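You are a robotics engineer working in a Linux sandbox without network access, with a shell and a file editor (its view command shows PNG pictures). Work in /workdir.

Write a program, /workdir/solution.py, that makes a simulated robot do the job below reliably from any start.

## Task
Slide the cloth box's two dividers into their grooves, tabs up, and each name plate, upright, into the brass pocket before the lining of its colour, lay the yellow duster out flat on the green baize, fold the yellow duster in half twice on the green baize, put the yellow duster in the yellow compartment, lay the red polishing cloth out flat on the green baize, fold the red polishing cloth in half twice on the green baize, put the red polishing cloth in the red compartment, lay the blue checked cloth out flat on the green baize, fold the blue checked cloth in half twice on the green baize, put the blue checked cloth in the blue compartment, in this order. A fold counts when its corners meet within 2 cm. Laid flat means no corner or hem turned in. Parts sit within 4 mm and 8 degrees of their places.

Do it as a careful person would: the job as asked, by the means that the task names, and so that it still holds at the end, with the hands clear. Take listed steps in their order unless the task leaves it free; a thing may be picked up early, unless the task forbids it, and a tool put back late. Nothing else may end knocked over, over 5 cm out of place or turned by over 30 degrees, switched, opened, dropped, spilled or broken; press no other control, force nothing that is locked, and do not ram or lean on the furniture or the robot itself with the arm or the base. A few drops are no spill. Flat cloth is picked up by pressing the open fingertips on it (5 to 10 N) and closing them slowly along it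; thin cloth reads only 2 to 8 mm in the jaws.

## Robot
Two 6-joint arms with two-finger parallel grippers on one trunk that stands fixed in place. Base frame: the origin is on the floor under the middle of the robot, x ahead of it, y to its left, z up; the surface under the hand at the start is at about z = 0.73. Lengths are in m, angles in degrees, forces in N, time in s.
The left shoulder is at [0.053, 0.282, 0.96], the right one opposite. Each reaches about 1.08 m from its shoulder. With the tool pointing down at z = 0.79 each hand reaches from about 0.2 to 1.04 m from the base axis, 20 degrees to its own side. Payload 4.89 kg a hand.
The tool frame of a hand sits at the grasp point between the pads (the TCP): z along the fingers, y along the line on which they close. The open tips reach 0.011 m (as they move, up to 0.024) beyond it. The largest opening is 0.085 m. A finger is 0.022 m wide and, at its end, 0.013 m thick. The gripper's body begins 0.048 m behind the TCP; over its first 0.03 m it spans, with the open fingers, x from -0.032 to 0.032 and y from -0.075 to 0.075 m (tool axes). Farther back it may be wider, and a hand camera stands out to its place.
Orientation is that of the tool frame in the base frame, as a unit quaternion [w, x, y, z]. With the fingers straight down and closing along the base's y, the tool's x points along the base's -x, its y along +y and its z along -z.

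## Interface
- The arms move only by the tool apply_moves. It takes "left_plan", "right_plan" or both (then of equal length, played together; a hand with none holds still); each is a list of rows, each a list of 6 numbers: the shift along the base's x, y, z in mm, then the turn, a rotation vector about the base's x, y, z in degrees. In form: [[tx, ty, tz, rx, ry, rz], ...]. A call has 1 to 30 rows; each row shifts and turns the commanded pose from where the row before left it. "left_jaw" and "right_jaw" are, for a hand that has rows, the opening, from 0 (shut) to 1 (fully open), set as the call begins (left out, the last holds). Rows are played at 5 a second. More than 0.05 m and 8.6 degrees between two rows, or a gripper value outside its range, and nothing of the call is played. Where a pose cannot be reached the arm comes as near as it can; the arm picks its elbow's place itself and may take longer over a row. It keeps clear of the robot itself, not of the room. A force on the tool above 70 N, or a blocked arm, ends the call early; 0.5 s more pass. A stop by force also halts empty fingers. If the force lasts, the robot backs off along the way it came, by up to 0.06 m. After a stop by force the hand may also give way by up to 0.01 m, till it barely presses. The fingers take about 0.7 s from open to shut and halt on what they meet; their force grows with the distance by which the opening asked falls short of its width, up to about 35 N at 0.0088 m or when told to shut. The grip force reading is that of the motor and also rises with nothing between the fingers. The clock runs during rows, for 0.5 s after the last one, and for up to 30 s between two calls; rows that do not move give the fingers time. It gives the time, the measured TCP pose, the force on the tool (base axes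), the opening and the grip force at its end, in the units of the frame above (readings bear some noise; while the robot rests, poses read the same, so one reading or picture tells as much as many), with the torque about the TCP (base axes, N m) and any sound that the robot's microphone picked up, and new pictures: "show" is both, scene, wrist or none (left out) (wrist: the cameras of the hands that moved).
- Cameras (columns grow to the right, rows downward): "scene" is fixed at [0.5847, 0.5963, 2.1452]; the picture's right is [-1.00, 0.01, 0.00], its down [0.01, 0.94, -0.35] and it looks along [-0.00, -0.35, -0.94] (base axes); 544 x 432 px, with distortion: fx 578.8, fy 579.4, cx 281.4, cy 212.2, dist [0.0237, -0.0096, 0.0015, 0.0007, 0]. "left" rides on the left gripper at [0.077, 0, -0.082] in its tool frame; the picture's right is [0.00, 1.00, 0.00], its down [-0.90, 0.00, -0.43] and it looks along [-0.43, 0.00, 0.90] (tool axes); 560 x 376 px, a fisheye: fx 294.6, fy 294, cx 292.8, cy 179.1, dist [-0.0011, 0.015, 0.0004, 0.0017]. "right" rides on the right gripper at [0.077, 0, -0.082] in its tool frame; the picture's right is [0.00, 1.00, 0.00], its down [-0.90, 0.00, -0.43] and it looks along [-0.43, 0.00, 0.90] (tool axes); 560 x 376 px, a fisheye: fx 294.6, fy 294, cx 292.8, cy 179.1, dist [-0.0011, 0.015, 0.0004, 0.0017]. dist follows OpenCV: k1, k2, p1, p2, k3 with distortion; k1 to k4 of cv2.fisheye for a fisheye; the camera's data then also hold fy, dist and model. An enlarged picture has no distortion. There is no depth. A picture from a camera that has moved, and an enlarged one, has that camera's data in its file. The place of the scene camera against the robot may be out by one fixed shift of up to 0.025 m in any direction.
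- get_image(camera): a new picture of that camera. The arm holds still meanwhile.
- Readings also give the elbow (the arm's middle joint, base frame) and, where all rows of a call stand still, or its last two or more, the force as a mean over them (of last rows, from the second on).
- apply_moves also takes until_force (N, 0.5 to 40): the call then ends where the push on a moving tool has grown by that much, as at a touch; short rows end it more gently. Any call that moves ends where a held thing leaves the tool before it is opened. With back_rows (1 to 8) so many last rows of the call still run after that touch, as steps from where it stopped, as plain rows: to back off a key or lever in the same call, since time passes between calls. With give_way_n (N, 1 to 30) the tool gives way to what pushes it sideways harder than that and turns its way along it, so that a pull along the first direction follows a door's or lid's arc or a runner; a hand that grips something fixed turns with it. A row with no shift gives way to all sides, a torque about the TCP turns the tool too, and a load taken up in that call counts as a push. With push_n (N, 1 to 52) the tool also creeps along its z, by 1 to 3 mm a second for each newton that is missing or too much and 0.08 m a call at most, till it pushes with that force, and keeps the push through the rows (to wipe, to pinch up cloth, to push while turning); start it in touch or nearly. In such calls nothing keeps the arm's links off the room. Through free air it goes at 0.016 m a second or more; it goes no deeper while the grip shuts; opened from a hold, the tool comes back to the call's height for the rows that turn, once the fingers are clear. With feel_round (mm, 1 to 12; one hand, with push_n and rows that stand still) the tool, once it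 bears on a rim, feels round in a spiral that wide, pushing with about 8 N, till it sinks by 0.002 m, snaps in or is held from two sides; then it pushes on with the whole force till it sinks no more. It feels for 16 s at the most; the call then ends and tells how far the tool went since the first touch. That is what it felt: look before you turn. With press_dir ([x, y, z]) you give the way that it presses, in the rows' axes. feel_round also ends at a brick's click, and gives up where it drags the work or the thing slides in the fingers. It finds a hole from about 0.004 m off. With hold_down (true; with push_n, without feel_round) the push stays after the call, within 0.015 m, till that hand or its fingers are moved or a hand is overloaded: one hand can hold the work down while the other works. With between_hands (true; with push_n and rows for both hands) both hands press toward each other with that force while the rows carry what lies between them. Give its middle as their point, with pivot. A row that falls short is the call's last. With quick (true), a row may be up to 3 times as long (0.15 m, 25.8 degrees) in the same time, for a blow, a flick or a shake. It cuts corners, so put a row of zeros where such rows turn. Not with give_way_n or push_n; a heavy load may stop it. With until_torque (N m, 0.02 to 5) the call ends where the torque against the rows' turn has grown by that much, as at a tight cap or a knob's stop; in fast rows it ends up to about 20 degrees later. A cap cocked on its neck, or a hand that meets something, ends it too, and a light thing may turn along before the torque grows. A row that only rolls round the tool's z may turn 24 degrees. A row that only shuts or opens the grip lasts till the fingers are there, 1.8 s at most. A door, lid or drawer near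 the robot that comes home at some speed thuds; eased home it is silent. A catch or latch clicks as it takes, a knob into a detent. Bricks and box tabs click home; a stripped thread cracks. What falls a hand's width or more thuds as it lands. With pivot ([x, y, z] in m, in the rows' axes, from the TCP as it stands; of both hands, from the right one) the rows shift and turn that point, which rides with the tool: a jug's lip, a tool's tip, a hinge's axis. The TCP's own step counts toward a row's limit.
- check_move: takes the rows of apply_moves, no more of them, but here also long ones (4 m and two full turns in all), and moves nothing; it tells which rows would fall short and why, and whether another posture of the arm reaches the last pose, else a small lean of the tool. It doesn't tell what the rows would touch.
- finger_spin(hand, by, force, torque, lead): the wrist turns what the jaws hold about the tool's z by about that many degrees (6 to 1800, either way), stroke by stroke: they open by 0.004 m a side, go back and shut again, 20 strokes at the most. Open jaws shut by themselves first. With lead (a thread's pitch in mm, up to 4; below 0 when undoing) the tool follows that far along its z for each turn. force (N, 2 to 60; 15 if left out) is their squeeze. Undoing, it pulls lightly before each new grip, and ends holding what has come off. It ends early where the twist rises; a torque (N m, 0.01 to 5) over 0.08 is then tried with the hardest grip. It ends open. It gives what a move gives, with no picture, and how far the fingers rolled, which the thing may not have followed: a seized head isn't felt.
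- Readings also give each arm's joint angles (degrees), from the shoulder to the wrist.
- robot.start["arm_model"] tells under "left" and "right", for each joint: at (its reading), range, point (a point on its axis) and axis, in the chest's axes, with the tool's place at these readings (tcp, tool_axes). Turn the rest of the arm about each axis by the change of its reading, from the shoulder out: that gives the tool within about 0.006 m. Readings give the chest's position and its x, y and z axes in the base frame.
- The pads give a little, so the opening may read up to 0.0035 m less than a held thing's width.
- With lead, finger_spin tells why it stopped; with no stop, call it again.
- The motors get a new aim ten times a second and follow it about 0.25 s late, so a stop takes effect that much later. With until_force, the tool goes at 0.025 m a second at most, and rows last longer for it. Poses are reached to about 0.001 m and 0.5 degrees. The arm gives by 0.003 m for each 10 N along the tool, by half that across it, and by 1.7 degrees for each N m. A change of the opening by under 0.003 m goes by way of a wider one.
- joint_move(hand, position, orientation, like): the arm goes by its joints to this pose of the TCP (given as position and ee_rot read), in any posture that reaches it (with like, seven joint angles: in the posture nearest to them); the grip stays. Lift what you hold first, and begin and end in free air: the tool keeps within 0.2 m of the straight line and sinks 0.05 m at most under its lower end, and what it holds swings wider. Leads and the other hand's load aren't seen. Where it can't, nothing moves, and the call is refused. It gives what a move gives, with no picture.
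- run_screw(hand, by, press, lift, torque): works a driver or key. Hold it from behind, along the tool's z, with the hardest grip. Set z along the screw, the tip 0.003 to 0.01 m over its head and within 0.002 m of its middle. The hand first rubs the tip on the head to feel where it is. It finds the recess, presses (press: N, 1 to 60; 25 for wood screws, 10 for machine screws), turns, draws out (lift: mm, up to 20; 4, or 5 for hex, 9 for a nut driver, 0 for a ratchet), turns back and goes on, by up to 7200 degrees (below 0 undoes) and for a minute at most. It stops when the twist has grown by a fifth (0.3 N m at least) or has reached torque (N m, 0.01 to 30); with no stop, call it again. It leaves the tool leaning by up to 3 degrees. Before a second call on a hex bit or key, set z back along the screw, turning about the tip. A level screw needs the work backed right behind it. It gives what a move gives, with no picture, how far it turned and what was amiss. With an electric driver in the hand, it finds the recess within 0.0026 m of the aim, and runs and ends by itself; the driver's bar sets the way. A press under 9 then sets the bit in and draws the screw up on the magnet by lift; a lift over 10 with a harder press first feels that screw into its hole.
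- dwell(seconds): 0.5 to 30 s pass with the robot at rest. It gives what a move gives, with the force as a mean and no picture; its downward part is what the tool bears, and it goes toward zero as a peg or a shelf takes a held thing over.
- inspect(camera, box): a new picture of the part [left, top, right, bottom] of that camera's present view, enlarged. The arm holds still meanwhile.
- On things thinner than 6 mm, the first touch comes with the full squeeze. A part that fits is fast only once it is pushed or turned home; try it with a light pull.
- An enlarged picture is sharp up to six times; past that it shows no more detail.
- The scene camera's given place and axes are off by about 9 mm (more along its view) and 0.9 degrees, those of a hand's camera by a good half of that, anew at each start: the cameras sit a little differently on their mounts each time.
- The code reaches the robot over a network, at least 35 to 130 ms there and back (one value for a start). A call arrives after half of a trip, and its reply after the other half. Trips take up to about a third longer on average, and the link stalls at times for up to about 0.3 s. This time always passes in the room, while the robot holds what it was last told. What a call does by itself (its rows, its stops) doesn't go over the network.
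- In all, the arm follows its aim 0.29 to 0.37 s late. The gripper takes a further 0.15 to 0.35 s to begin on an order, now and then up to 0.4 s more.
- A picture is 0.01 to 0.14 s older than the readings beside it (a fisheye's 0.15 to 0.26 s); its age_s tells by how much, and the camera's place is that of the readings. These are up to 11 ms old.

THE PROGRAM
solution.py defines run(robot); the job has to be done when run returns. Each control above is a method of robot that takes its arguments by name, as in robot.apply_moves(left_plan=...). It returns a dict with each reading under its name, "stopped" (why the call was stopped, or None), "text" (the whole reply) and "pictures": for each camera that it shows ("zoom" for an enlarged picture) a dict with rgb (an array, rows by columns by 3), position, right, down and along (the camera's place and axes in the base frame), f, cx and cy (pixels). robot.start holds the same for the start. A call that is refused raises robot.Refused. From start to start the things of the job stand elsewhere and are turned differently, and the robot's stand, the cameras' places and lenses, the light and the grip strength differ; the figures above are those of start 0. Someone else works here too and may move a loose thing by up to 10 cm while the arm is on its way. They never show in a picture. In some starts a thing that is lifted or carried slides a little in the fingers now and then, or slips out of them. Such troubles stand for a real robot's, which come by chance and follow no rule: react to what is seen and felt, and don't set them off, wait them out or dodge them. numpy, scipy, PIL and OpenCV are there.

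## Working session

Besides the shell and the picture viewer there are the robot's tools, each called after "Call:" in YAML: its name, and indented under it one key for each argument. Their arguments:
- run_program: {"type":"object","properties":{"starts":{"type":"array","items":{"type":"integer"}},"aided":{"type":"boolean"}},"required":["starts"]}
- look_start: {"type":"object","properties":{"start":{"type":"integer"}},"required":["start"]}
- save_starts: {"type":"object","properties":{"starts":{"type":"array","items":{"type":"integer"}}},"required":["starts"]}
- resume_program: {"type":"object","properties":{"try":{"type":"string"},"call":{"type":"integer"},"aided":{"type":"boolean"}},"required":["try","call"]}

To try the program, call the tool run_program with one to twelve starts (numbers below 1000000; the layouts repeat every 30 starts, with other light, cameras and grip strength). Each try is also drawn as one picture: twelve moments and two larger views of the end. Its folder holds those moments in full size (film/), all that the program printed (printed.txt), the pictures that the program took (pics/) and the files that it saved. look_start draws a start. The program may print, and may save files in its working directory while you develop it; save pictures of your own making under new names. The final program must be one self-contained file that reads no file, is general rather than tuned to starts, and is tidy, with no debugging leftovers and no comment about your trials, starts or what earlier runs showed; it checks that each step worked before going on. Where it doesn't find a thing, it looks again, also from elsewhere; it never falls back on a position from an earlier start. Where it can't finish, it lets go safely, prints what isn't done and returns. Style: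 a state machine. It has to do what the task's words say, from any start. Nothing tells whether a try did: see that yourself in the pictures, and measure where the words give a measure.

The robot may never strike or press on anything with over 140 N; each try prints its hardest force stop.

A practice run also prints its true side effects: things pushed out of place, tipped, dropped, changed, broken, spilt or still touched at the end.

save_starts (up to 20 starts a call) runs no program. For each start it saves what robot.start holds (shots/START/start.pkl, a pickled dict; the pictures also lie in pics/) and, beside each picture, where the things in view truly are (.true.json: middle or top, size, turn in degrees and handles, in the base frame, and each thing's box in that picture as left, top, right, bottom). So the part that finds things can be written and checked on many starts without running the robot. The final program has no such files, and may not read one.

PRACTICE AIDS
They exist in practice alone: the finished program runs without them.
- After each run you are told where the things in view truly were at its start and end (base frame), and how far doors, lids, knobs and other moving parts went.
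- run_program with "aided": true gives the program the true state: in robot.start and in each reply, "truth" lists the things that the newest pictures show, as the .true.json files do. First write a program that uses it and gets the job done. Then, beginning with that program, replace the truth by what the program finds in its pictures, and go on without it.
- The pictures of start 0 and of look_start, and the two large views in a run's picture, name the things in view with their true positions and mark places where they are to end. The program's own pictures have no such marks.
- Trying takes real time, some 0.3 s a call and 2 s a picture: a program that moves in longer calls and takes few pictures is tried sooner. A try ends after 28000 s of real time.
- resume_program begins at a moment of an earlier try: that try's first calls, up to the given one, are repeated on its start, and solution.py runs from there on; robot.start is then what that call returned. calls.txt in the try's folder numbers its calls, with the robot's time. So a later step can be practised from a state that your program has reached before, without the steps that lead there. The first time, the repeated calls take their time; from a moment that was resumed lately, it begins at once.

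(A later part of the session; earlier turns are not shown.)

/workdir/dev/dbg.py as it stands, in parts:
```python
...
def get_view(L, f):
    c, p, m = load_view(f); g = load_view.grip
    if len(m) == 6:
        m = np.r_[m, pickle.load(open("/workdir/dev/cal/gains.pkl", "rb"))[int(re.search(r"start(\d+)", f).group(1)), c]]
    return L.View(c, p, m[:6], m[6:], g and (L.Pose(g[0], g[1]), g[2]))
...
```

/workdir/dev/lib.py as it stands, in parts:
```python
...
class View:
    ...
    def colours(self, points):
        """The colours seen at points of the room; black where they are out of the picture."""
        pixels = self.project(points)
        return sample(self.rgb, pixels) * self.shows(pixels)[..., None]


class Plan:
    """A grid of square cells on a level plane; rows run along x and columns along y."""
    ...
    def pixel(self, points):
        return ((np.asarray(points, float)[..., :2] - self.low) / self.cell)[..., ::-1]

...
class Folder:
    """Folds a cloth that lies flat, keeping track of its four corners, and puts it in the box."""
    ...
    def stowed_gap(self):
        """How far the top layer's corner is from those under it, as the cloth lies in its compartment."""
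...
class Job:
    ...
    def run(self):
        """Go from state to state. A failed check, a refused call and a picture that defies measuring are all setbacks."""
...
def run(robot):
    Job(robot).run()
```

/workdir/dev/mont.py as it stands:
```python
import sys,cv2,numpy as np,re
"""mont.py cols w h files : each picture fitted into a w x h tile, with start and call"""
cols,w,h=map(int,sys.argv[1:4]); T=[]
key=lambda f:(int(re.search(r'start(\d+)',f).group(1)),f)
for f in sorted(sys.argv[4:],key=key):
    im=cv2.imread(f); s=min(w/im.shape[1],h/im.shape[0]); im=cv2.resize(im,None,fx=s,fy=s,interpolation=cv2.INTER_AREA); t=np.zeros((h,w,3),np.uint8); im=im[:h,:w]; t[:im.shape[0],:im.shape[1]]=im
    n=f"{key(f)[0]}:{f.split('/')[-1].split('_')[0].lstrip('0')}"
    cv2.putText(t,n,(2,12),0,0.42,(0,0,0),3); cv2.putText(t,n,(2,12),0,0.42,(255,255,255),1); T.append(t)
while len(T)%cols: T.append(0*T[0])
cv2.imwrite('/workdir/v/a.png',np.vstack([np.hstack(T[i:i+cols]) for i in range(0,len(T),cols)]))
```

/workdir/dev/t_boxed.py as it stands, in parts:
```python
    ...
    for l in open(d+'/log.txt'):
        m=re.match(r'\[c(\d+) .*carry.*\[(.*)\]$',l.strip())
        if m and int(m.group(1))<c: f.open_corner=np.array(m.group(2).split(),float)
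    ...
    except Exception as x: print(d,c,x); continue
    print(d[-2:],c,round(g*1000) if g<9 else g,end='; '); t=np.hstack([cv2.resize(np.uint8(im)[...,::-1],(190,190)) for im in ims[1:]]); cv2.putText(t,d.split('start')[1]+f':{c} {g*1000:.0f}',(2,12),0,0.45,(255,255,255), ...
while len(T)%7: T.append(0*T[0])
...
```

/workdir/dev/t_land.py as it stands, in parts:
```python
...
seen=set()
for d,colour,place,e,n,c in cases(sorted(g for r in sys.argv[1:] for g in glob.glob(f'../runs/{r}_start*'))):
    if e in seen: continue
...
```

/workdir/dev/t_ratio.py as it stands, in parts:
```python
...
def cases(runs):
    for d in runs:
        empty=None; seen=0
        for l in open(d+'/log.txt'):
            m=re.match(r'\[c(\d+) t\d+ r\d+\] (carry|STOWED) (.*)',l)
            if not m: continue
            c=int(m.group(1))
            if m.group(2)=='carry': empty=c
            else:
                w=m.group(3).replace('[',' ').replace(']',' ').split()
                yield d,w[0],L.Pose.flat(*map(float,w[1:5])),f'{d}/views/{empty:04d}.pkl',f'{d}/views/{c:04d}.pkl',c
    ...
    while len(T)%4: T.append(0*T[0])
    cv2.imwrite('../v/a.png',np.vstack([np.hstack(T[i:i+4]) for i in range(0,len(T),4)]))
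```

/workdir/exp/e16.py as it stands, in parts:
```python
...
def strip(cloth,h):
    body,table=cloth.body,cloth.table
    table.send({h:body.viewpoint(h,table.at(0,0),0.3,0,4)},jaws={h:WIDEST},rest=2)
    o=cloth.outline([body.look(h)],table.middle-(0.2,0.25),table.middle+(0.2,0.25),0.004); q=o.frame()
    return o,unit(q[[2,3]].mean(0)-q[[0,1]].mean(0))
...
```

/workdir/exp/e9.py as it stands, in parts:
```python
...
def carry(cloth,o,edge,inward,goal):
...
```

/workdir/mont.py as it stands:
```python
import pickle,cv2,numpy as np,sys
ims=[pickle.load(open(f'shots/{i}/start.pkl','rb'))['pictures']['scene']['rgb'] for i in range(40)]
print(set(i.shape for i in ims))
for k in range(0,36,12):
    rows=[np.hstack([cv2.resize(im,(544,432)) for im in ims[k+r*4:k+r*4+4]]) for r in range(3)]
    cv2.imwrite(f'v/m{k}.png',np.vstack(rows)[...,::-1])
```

View /workdir/v/a.png

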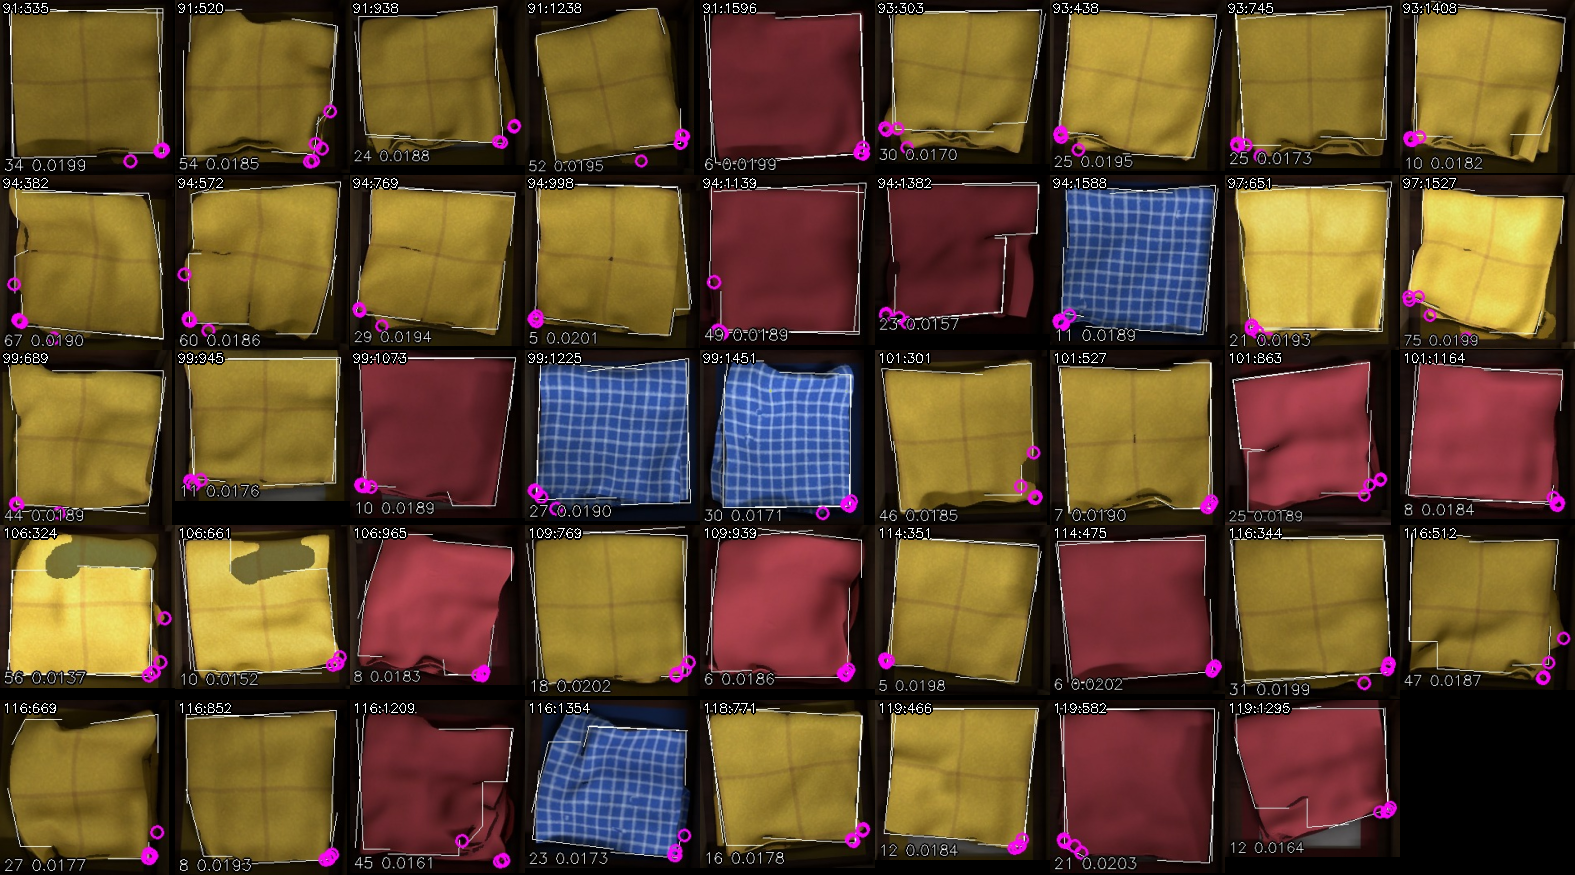

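```bash
cd /workdir/dev; cat t_ratio.py | head -40; cat > t_box4.py <<'E'
from t_ratio import *
import types
T=[]; lo,hi=int(sys.argv[1]),int(sys.argv[2]); px=int(sys.argv[3]); k=0; thr=float(sys.argv[4])
for d,colour,place,e,n,c in cases(sorted(g for r in sys.argv[5:] for g in glob.glob(f'../runs/{r}_start*'))):
    f=L.Folder.__new__(L.Folder); f.cloth=types.SimpleNamespace(colour=colour,box=types.SimpleNamespace(compartment=lambda c:place))
    f.empty=get_view(L,e); v=get_view(L,n); f.view_into_box=lambda:v; f.open_corner=np.array([-1,-1.])
    for l in open(d+'/log.txt'):
        m=re.match(r'\[c(\d+) .*carry.*\[(.*)\]$',l.strip())
        if m and int(m.group(1))<c: f.open_corner=np.array(m.group(2).split(),float)
    try: g=f.stowed_gap()
    except Exception as x: print(d,c,repr(x)); continue
    if (g*1000>thr)!=(thr>0) and thr>0 or thr<0 and g*1000>-thr: continue
    k+=1
    if not lo<=k<hi: continue
    plan=L.Plan(place.p[:2]-0.095,place.p[:2]+0.095,place.p[2]+0.004,0.19/px)
    im=v.colours(plan.points); im=255*(im/np.percentile(im.max(-1),98)).clip(0,1)**0.65
    im=np.ascontiguousarray(np.uint8(im)[...,::-1]); P=lambda p:tuple(int(x) for x in plan.pixel(p))
    for p in f.whole.points[::6]: cv2.circle(im,P(p),0,(255,255,255),-1)
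    for i,u in enumerate(L._S['corners']): cv2.circle(im,P(u),5,(255,0,255) if i==0 else (255,255,0),1)
    t=np.ascontiguousarray(im[::-1,::-1]); cv2.putText(t,d.split('start')[1]+f':{c} {g*1000:.0f}',(2,12),0,0.45,(255,255,255),1); T.append(t)
n=2000//px
while len(T)%n: T.append(0*T[0])
cv2.imwrite('../v/a.png',np.vstack([np.hstack(T[i:i+n]) for i in range(0,len(T),n)])); print(k)
E
python3 t_box4.py 1 16 400 19 036; cp ../v/a.png ../v/b.png;  python3 t_box4.py 16 31 400 19 036
```

```text
import sys,re,glob; import lib as L; from dbg import *; import dbg as D
L._S['off']=True
def cases(runs):
    for d in runs:
        empty=None; seen=0
        for l in open(d+'/log.txt'):
            m=re.match(r'\[c(\d+) t\d+ r\d+\] (carry|STOWED) (.*)',l)
            if not m: continue
            c=int(m.group(1))
            if m.group(2)=='carry': empty=c
            else:
                w=m.group(3).replace('[',' ').replace(']',' ').split()
                yield d,w[0],L.Pose.flat(*map(float,w[1:5])),f'{d}/views/{empty:04d}.pkl',f'{d}/views/{c:04d}.pkl',c
if __name__=='__main__':
    T=[]
    for d,colour,place,e,n,c in cases(sorted(glob.glob('../runs/029_start*'))):
        plan=L.Plan(place.p[:2]-0.125,place.p[:2]+0.125,place.p[2]+0.004,0.001)
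        now,before=(cv2.GaussianBlur(get_view(L,f).colours(plan.points),(0,0),1) for f in (n,e))
        ratio=np.max((now+4)/(before+4),axis=-1)
        im=cv2.applyColorMap(np.uint8(np.clip((ratio-0.7)/0.9,0,1)*255),cv2.COLORMAP_TURBO)
        t=np.hstack([np.uint8(now.clip(0,255))[::-1,::-1,::-1],im[::-1,::-1]]); t=cv2.resize(t,(370,185)); cv2.putText(t,d.split('start')[1]+f':{c}',(2,12),0,0.45,(255,255,255),1); T.append(t)
    while len(T)%4: T.append(0*T[0])
    cv2.imwrite('../v/a.png',np.vstack([np.hstack(T[i:i+4]) for i in range(0,len(T),4)]))
26
26
```

View /workdir/v/b.png

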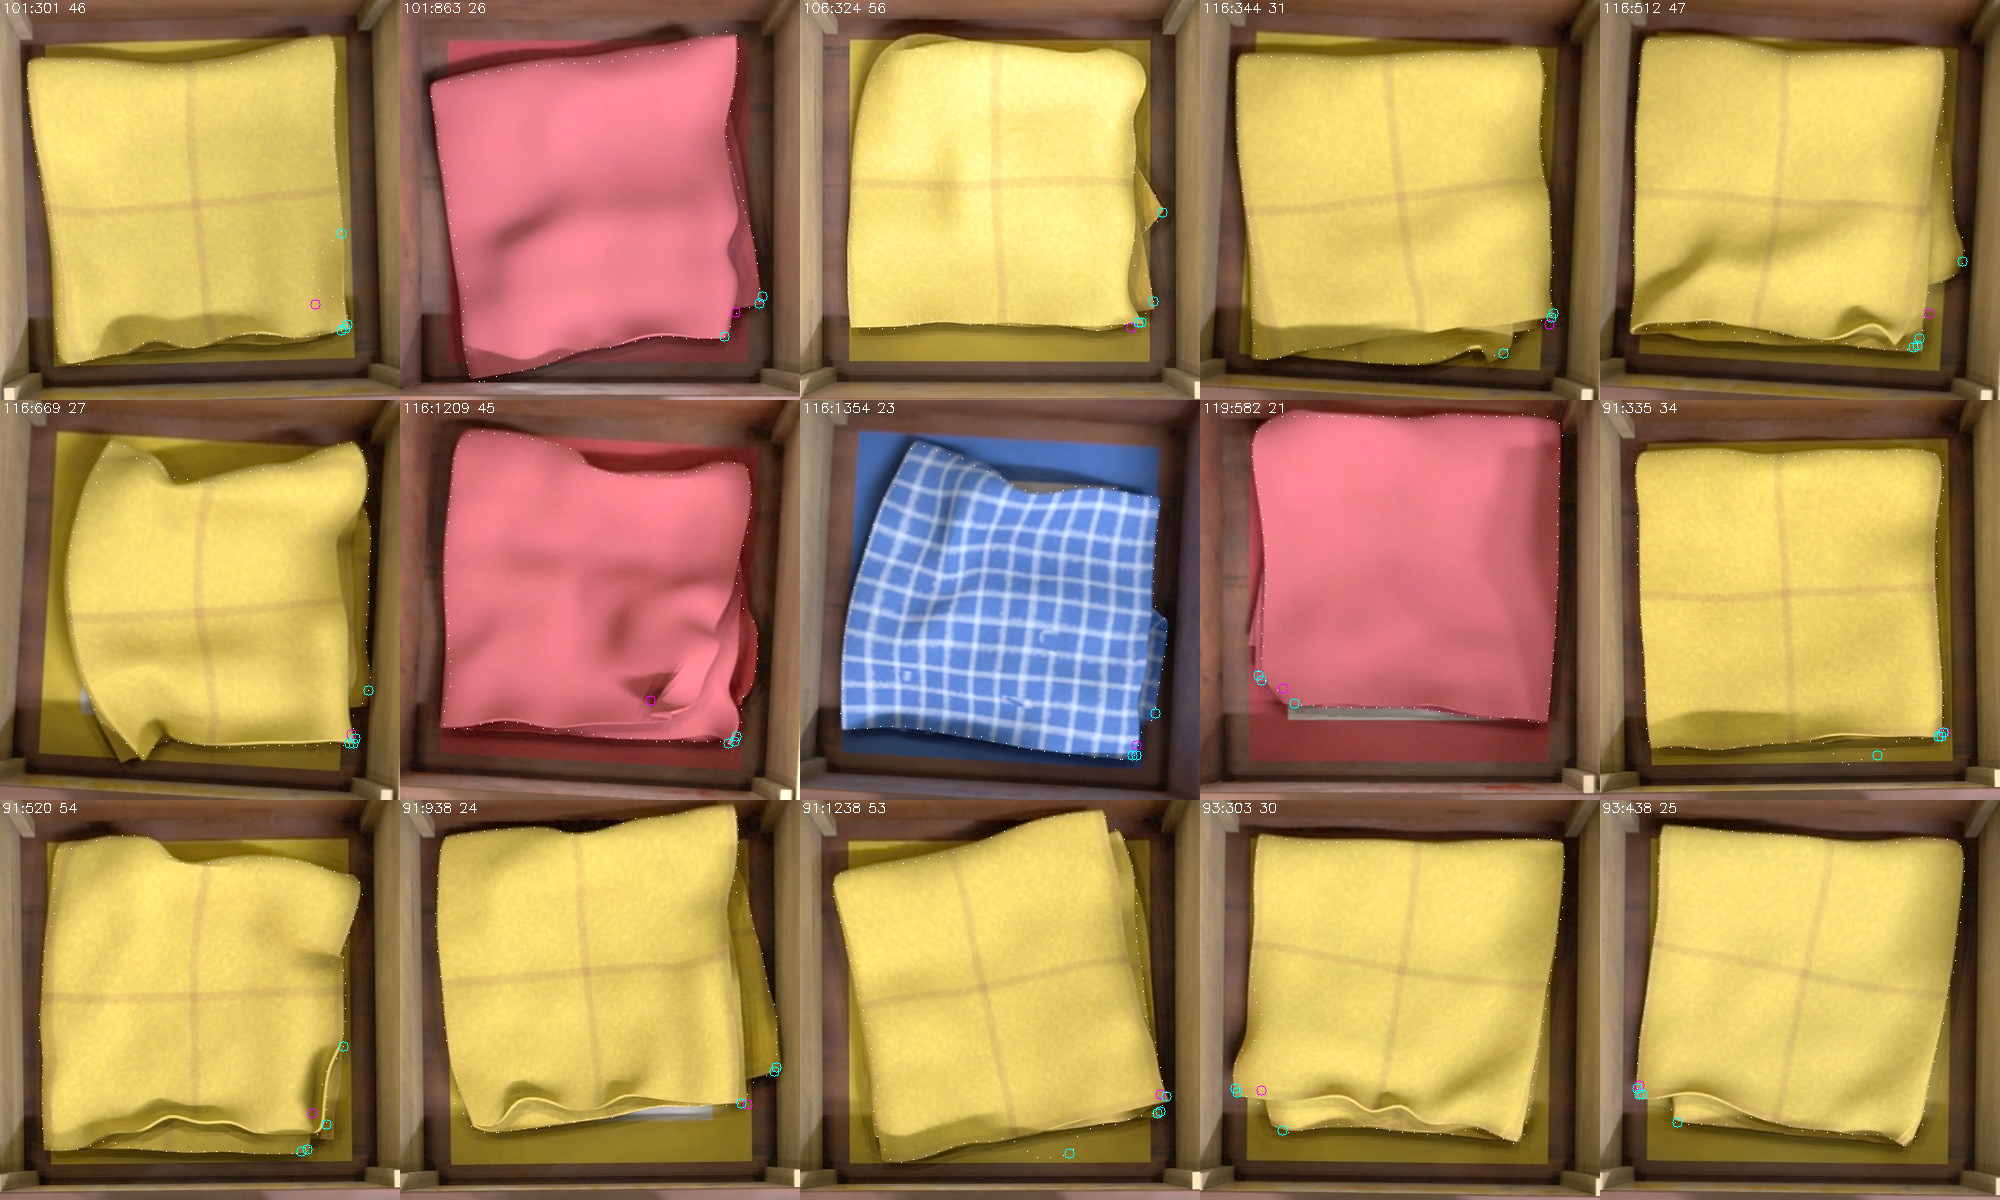

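View /workdir/v/a.png

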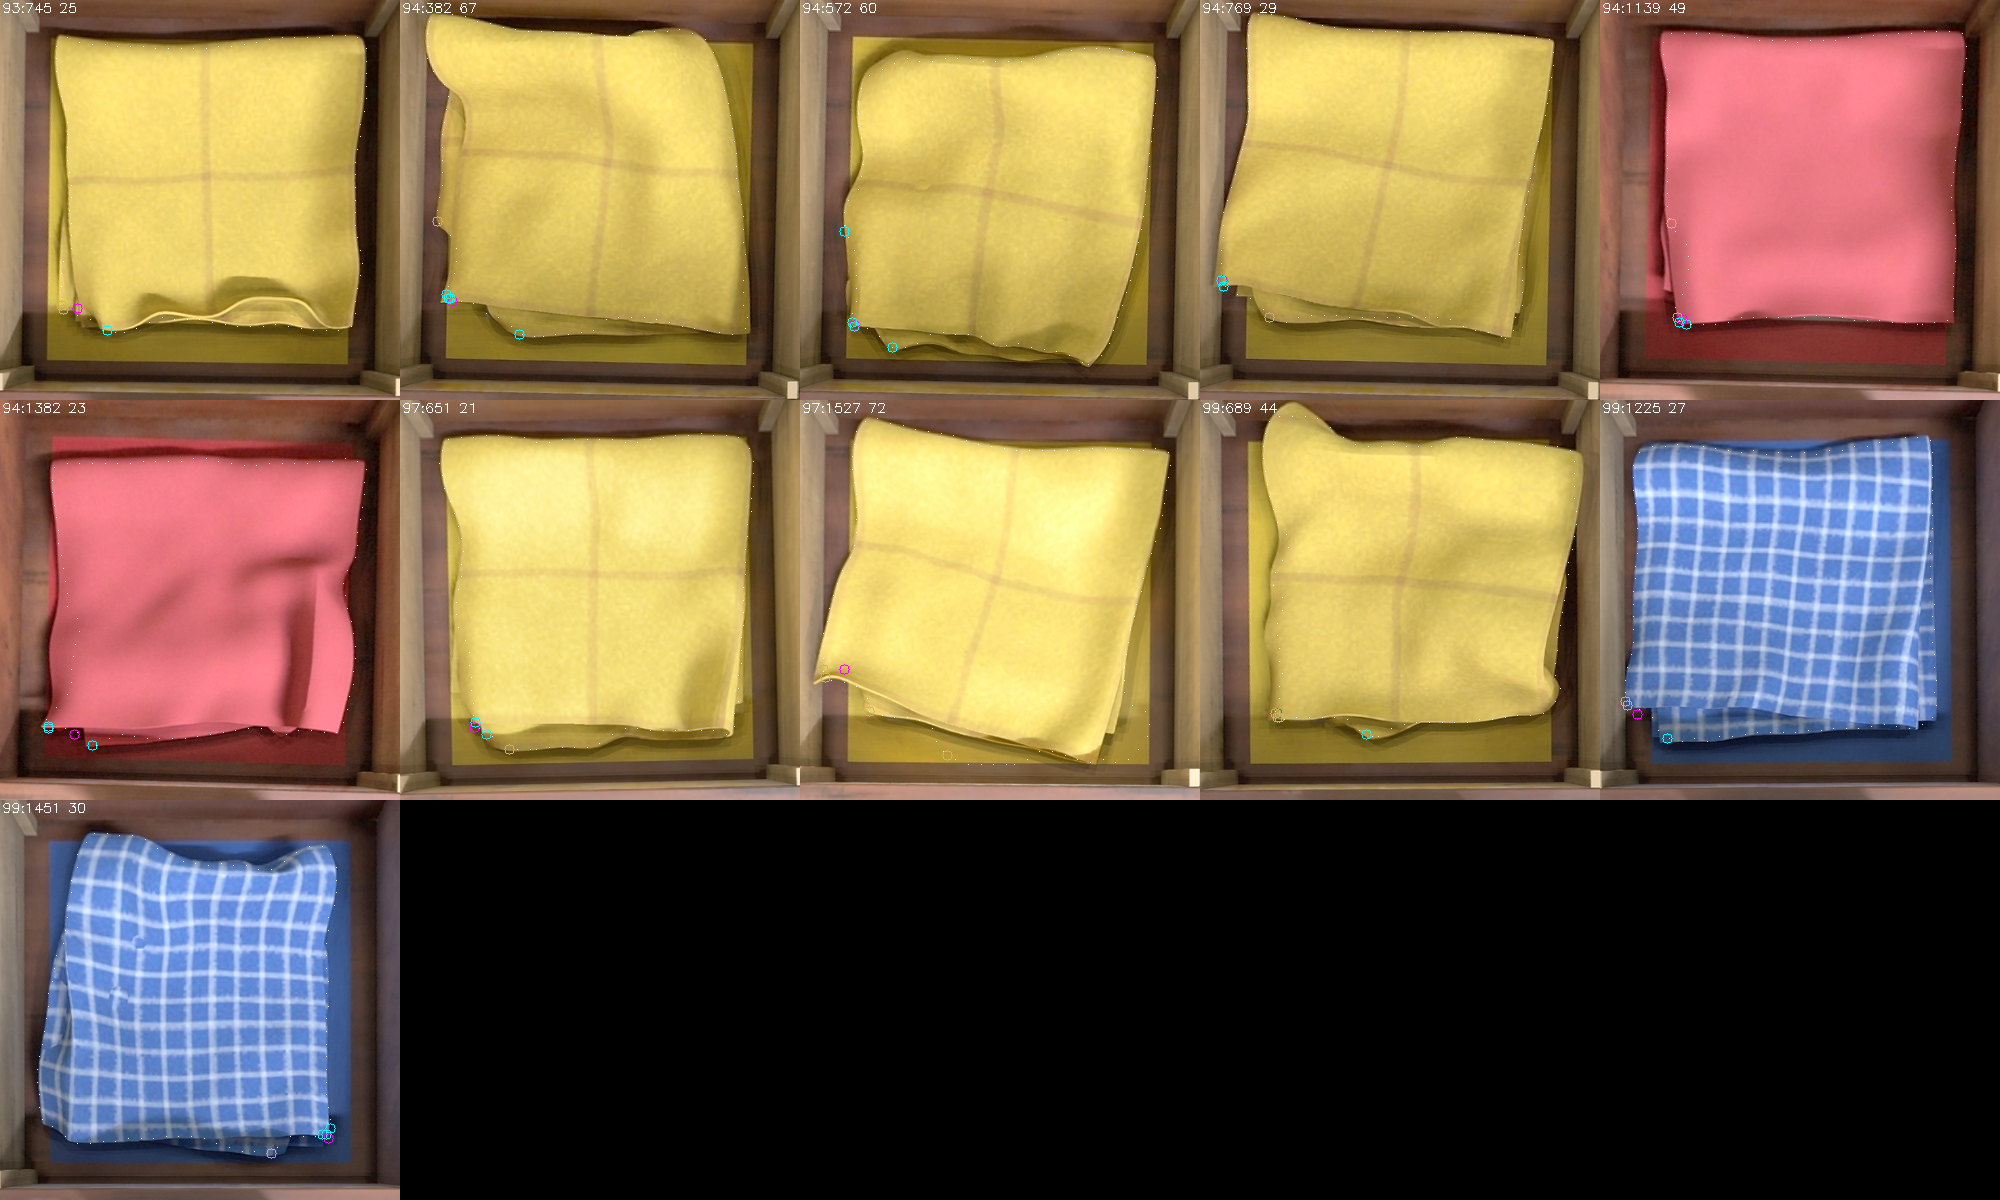

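```bash
cd /workdir; cat > dev/budget.py <<'E'
import sys,re,glob,collections,numpy as np
T=collections.Counter(); N=collections.Counter(); eps=[]
for d in sorted(g for r in sys.argv[1:] for g in glob.glob(f'runs/{r}_start*')):
    last=None; t0=None; near=None; origin='fresh'; seen=set()
    for l in open(d+'/log.txt'):
        m=re.match(r'\[c(\d+) t(\d+) r\d+\] (STATE|open\?|FLAT) ?(\S*) ?(\S*)',l)
        if not m: continue
        t=int(m.group(2))
        if m.group(3)=='STATE':
            if last: T[last[0]]+=t-last[1]
            s=m.group(4); N[s]+=1
            if s in('FETCH','SPREAD') and t0 is None:
                t0=t; near=None; col=m.group(5); origin=('fresh' if col not in seen else prev); seen.add(col)
            if s not in('RECOVER','FETCH','SPREAD'): prev=s
            last=(s,t)
        elif m.group(3)=='open?':
            if near is None and float(m.group(4))>0.0655: near=t
        elif t0 is not None:
            eps.append((d[-3:],col,origin,near-t0,t-near,True)); t0=None
    if t0 is not None: eps.append((d[-3:],col,origin,(near or t)-t0,t-(near or t),False))
for s,v in T.most_common(12): print(s,v,N[s])
for key in (1,2):
    for k in sorted({e[key] for e in eps}):
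        E=[e for e in eps if e[key]==k]; n=sum(e[5] for e in E)
        print(k,len(E),n,'to near',round(sum(e[3] for e in E)/n),'then',round(sum(e[4] for e in E)/n),sorted(e[4] for e in E)[-8:])
E
python3 dev/budget.py 036; cat dev/boxmove.py | head -30; python3 dev/boxmove.py 036 2>&1 | tail -40 | cut -c1-220
```

```text
SPREAD 16378 660
FOLD_TWICE 2278 60
STOW 2207 48
FETCH 2022 70
FOLD_ONCE 1857 64
INSERT 1166 72
TAKE 957 60
CHECK_PACKET 869 59
CHECK_STRIP 663 68
SURVEY 642 12
PRESS 470 60
RECOVER 341 76
blue 16 10 to near 219 then 283 [52, 65, 121, 179, 181, 243, 503, 1371]
red 24 21 to near 149 then 68 [68, 74, 76, 86, 90, 147, 170, 644]
yellow 33 33 to near 136 then 139 [141, 160, 163, 259, 440, 709, 846, 1176]
CHECK_PACKET 11 8 to near 204 then 117 [31, 34, 34, 147, 163, 170, 179, 181]
CHECK_STOWED 20 20 to near 160 then 173 [52, 57, 90, 97, 259, 644, 846, 1176]
CHECK_STRIP 8 5 to near 156 then 160 [0, 0, 0, 0, 74, 81, 141, 503]
STOW 1 1 to near 124 then 0 [0]
fresh 33 30 to near 136 then 121 [76, 86, 121, 160, 243, 440, 709, 1371]
import sys,re,glob,numpy as np
for d in sorted(glob.glob(f'/workdir/runs/{sys.argv[1]}_start*')):
    L=open(d+'/log.txt').read().split('\n'); last=None; since=[]; out=[]
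    for l in L:
        m=re.search(r"\[c(\d+).*fit cloth box True \[(.*?)\]",l)
        if m:
            n=np.array(m.group(2).split(),float)
            if np.hypot(*n[:2])>3.5 and last: out.append(f"c{last}-{m.group(1)} {np.round(n[:2]).astype(int)} {'/'.join(since)}")
            last=m.group(1); since=[]
        elif 'fit cloth box False' in l: since.append('lost')
        elif '] hold ' in l: since.append(l.split()[4])
        elif 'STATE' in l and l.split()[4] not in('SPREAD','NEXT'): since.append(l.split()[4])
        elif 'GAP' in l: since.append('gap')
    print(d.split('start')[1],'; '.join(out))
101 c198-217 [1 5] hem; c349-373 [0 5] hem; c399-419 [-1  8] hem
106 c543-557 [-1 -5] ; c711-728 [ 1 -4] FOLD_ONCE/CHECK_STRIP
109 
114 c280-298 [-1  4] FOLD_ONCE/CHECK_STRIP; c383-402 [-1  9] hem; c1363-1374 [-2 -3] 
116 
118 c629-648 [-1  5] hem; c1376-1395 [-1  4] hem; c1463-1481 [0 5] FOLD_ONCE/CHECK_STRIP; c1486-1506 [0 4] hem
119 c104-123 [-2 -3] RECOVER/LAY_DOWN/SEARCH; c305-325 [0 5] hem; c443-448 [ 3 -2] gap/STOW
91 c207-227 [0 5] hem; c227-247 [1 4] hem
93 c196-215 [0 4] hem
94 
97 c917-937 [ 2 -5] ; c1033-1053 [ 1 -4] ; c1411-1426 [-1 -4] 
99 
```

```bash
cd /workdir; sed -n '/^\[c399 /,/^\[c417 /p' runs/036_start101/log.txt | grep -v "look\|check" | cut -c1-235;  python3 - <<'E'
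import glob,re,subprocess
sel=[]
for f in sorted(glob.glob('runs/036_*/log.txt')):
    d=f[:-8]; P={int(g.split('/')[-1][:4]):g for g in sorted(glob.glob(d+'/dbg/*')) if 'strip' in g or 'packet' in g}
    for l in open(f):
        m=re.match(r'\[c(\d+) .*GAP([12]) ([\d.]+)',l)
        if m and float(m.group(3))>0.0295: sel.append(P[int(m.group(1))])
print(len(sel)); subprocess.run(['python3','dev/mont.py','6','330','300']+sel)
E
```

```text
[c399 t657 r1240] fit cloth box True [0.1299 0.1865 0.0429] [212. 108.] 0.76 0.8 None
[c399 t657 r1240] open? 0.0414 [0.1429 0.2603 0.171  0.2659] [0.     0.0016 0.0089 0.0014] 0.007 [-0.0492 -0.038 ]
[c399 t657 r1241] hold hem [ 0.4176 -0.065   0.     93.8442  0.236   0.    ] False
[c400 t660 r1242]   mv  L4 [0.4092 0.0563 0.838 ] F[-0.4, 0.3, -0.3] T[0.02, 0.01, 0.02] w44.0 R4 [ 0.4212 -0.1906  0.8453] F[-0.4, -0.8, 0.5] T[0.01, 0.02, 0.0] w43.8 errl[-0.5  3.5 -4.1] errr[-4.3 -7.9  3.2] {'quick': True} 
[c401 t662 r1243]   mv  L4 [0.4115 0.0523 0.7539] F[0.0, 0.4, 1.4] T[0.02, 0.01, 0.03] w44.0 R4 [ 0.4287 -0.1791  0.7545] F[0.0, -0.5, 6.7] T[0.05, -0.17, -0.07] w44.5 errl[ 1.8 -0.5  1.3] errr[3.2 3.6 1.9]  
[c402 t663 r1246]   mv  L2 [0.4119 0.0526 0.7532] F[-0.66, 0.55, 5.98] T[0.05, -0.22, 0.03] w44.5 R2 [ 0.4283 -0.1792  0.7545] F[-0.07, -0.71, 6.55] T[0.02, -0.19, 0.01] w44.1 {'push_n': 7} 
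[c403 t666 r1253]   mv  L2 [0.4112 0.0519 0.756 ] F[-0.04, 0.31, 6.7] T[0.0, 0.1, -0.04] w1.7 R2 [ 0.4272 -0.178   0.758 ] F[-3.57, 1.7, 9.22] T[0.04, 0.1, 0.0] w2.0 {'push_n': 7} 
[c404 t668 r1258]   mv  L5 [0.4103 0.0413 0.949 ] F[0.4, -0.2, 0.2] T[0.02, 0.04, 0.07] w2.8 R5 [ 0.4261 -0.172   0.9515] F[0.7, -0.1, 1.0] T[-0.01, -0.02, 0.0] w2.0 errl[-0.  -1.5 -5.5] errr[ 1.3  0.8 -3. ]  
[c405 t669 r1263]   mv  L5 [0.3577 0.0486 1.0458] F[-0.76, 0.42, -0.19] T[0.13, -0.03, 0.03] w1.0 R5 [ 0.359  -0.17    1.0463] F[-1.26, -0.32, 0.26] T[-0.03, -0.02, 0.04] w2.0 errl[0.4 0.4 1.3] errr[ 1.7 -2.2  1.8]  
[c406 t670 r1265]   mv  L20 [0.3577 0.0486 1.0462] F[0.2, -0.6, 1.5] T[0.07, 0.09, 0.0] w1.3 R20 [ 0.3591 -0.17    1.0462] F[-0.3, 0.4, -0.3] T[0.0, 0.0, 0.04] w2.0 {'until_force': 2} ["stopped in row 1 (left hand): the force on the to
[c406 t670 r1265] taut 0.23603270517351385 0.23003270517351385
[c407 t674 r1276]   mv  L14 [0.5697 0.0587 0.7667] F[-0.3, 0.5, 0.3] T[-0.01, -0.02, -0.02] w1.2 R14 [ 0.5678 -0.1763  0.7624] F[0.9, 0.9, 0.2] T[-0.01, -0.01, 0.03] w2.0 errl[-3.6  3.5  2.2] errr[-5.5 -1.5 -2.1]  
[c408 t675 r1279]   mv  L1 [0.5693 0.0589 0.7669] F[-0.02, 0.1, 0.04] T[0.0, 0.0, 0.0] w18.4 R1 [ 0.5677 -0.1763  0.7624] F[0.02, -0.02, 0.18] T[-0.02, -0.01, 0.01] w18.0  
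[c409 t677 r1282]   mv  L4 [0.6019 0.0543 0.7929] F[0.0, 0.5, 0.5] T[-0.04, -0.04, 0.0] w18.4 R4 [ 0.6047 -0.174   0.7909] F[-3.3, -0.3, -1.3] T[0.0, -0.01, 0.01] w17.7 errl[ 3.6 -0.9 -0.7] errr[1.4 0.8 1.3]  
[c410 t679 r1284]   mv  L6 [0.5586 0.066  0.7915] F[-0.7, -0.2, -0.1] T[0.01, -0.02, 0.01] w0.0 R6 [ 0.5602 -0.1823  0.7928] F[-0.5, 0.1, 0.3] T[0.01, -0.02, 0.0] w0.5 errl[-0.7 -1.3 -0.2] errr[0.9 0.8 1. ]  
[c411 t681 r1285]   mv  L3 [0.5583 0.0669 0.758 ] F[-0.5, -0.2, 2.9] T[-0.03, 0.0, 0.01] w0.0 R3 [ 0.5594 -0.1823  0.7579] F[-0.4, -0.1, 2.1] T[0.01, 0.01, -0.01] w0.5 errl[-1.  -0.4  0.8] errr[0.1 0.8 0.6]  
[c412 t682 r1287]   mv  L2 [0.5585 0.0666 0.7579] F[-0.4, 1.16, 4.98] T[0.03, -0.01, -0.01] w0.0 R2 [ 0.5595 -0.1821  0.7577] F[-1.11, -0.62, 6.02] T[-0.04, 0.05, -0.01] w0.5 {'push_n': 7} 
[c413 t684 r1291]   mv  L2 [0.5635 0.0657 0.7577] F[-2.2, 0.2, 6.2] T[-0.04, 0.01, -0.02] w10.6 R2 [ 0.5652 -0.182   0.7578] F[0.5, 1.2, 8.3] T[0.02, 0.08, -0.03] w10.7 {'push_n': 7} 
[c414 t686 r1299]   mv  L2 [0.5693 0.0657 0.7576] F[-2.9, -0.5, 6.2] T[0.01, 0.13, 0.01] w23.2 R2 [ 0.5706 -0.182   0.7576] F[-1.1, 0.3, 5.1] T[0.0, 0.09, -0.02] w23.3 {'push_n': 7} 
[c415 t688 r1303]   mv  L2 [0.5754 0.0656 0.7568] F[-0.2, -0.1, 6.3] T[-0.02, 0.17, -0.01] w34.5 R2 [ 0.5762 -0.1819  0.7566] F[-3.4, 0.2, 5.6] T[-0.01, 0.17, 0.02] w34.5 {'push_n': 7} 
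[c416 t689 r1305]   mv  L1 [0.5771 0.0659 0.7938] F[0.5, 0.0, 0.3] T[0.02, 0.0, -0.03] w34.0 R1 [ 0.5779 -0.1821  0.794 ] F[-0.1, 0.3, 0.5] T[-0.02, -0.02, -0.02] w34.5  
[c416 t689 r1305] STATE SPREAD yellow duster
[c417 t691 r1307]   mv  L7 [0.4648 0.0371 1.0258] F[-1.6, 0.22, 0.54] T[0.0, -0.02, -0.03] w85.3 R7 [ 0.4653 -0.1517  1.0232] F[-1.39, -0.11, 0.49] T[0.03, -0.01, 0.01] w84.9 errl[-2.5  1.9  1.3] errr[-2.   3.1 -1.3] {'quick': True} 
15
```

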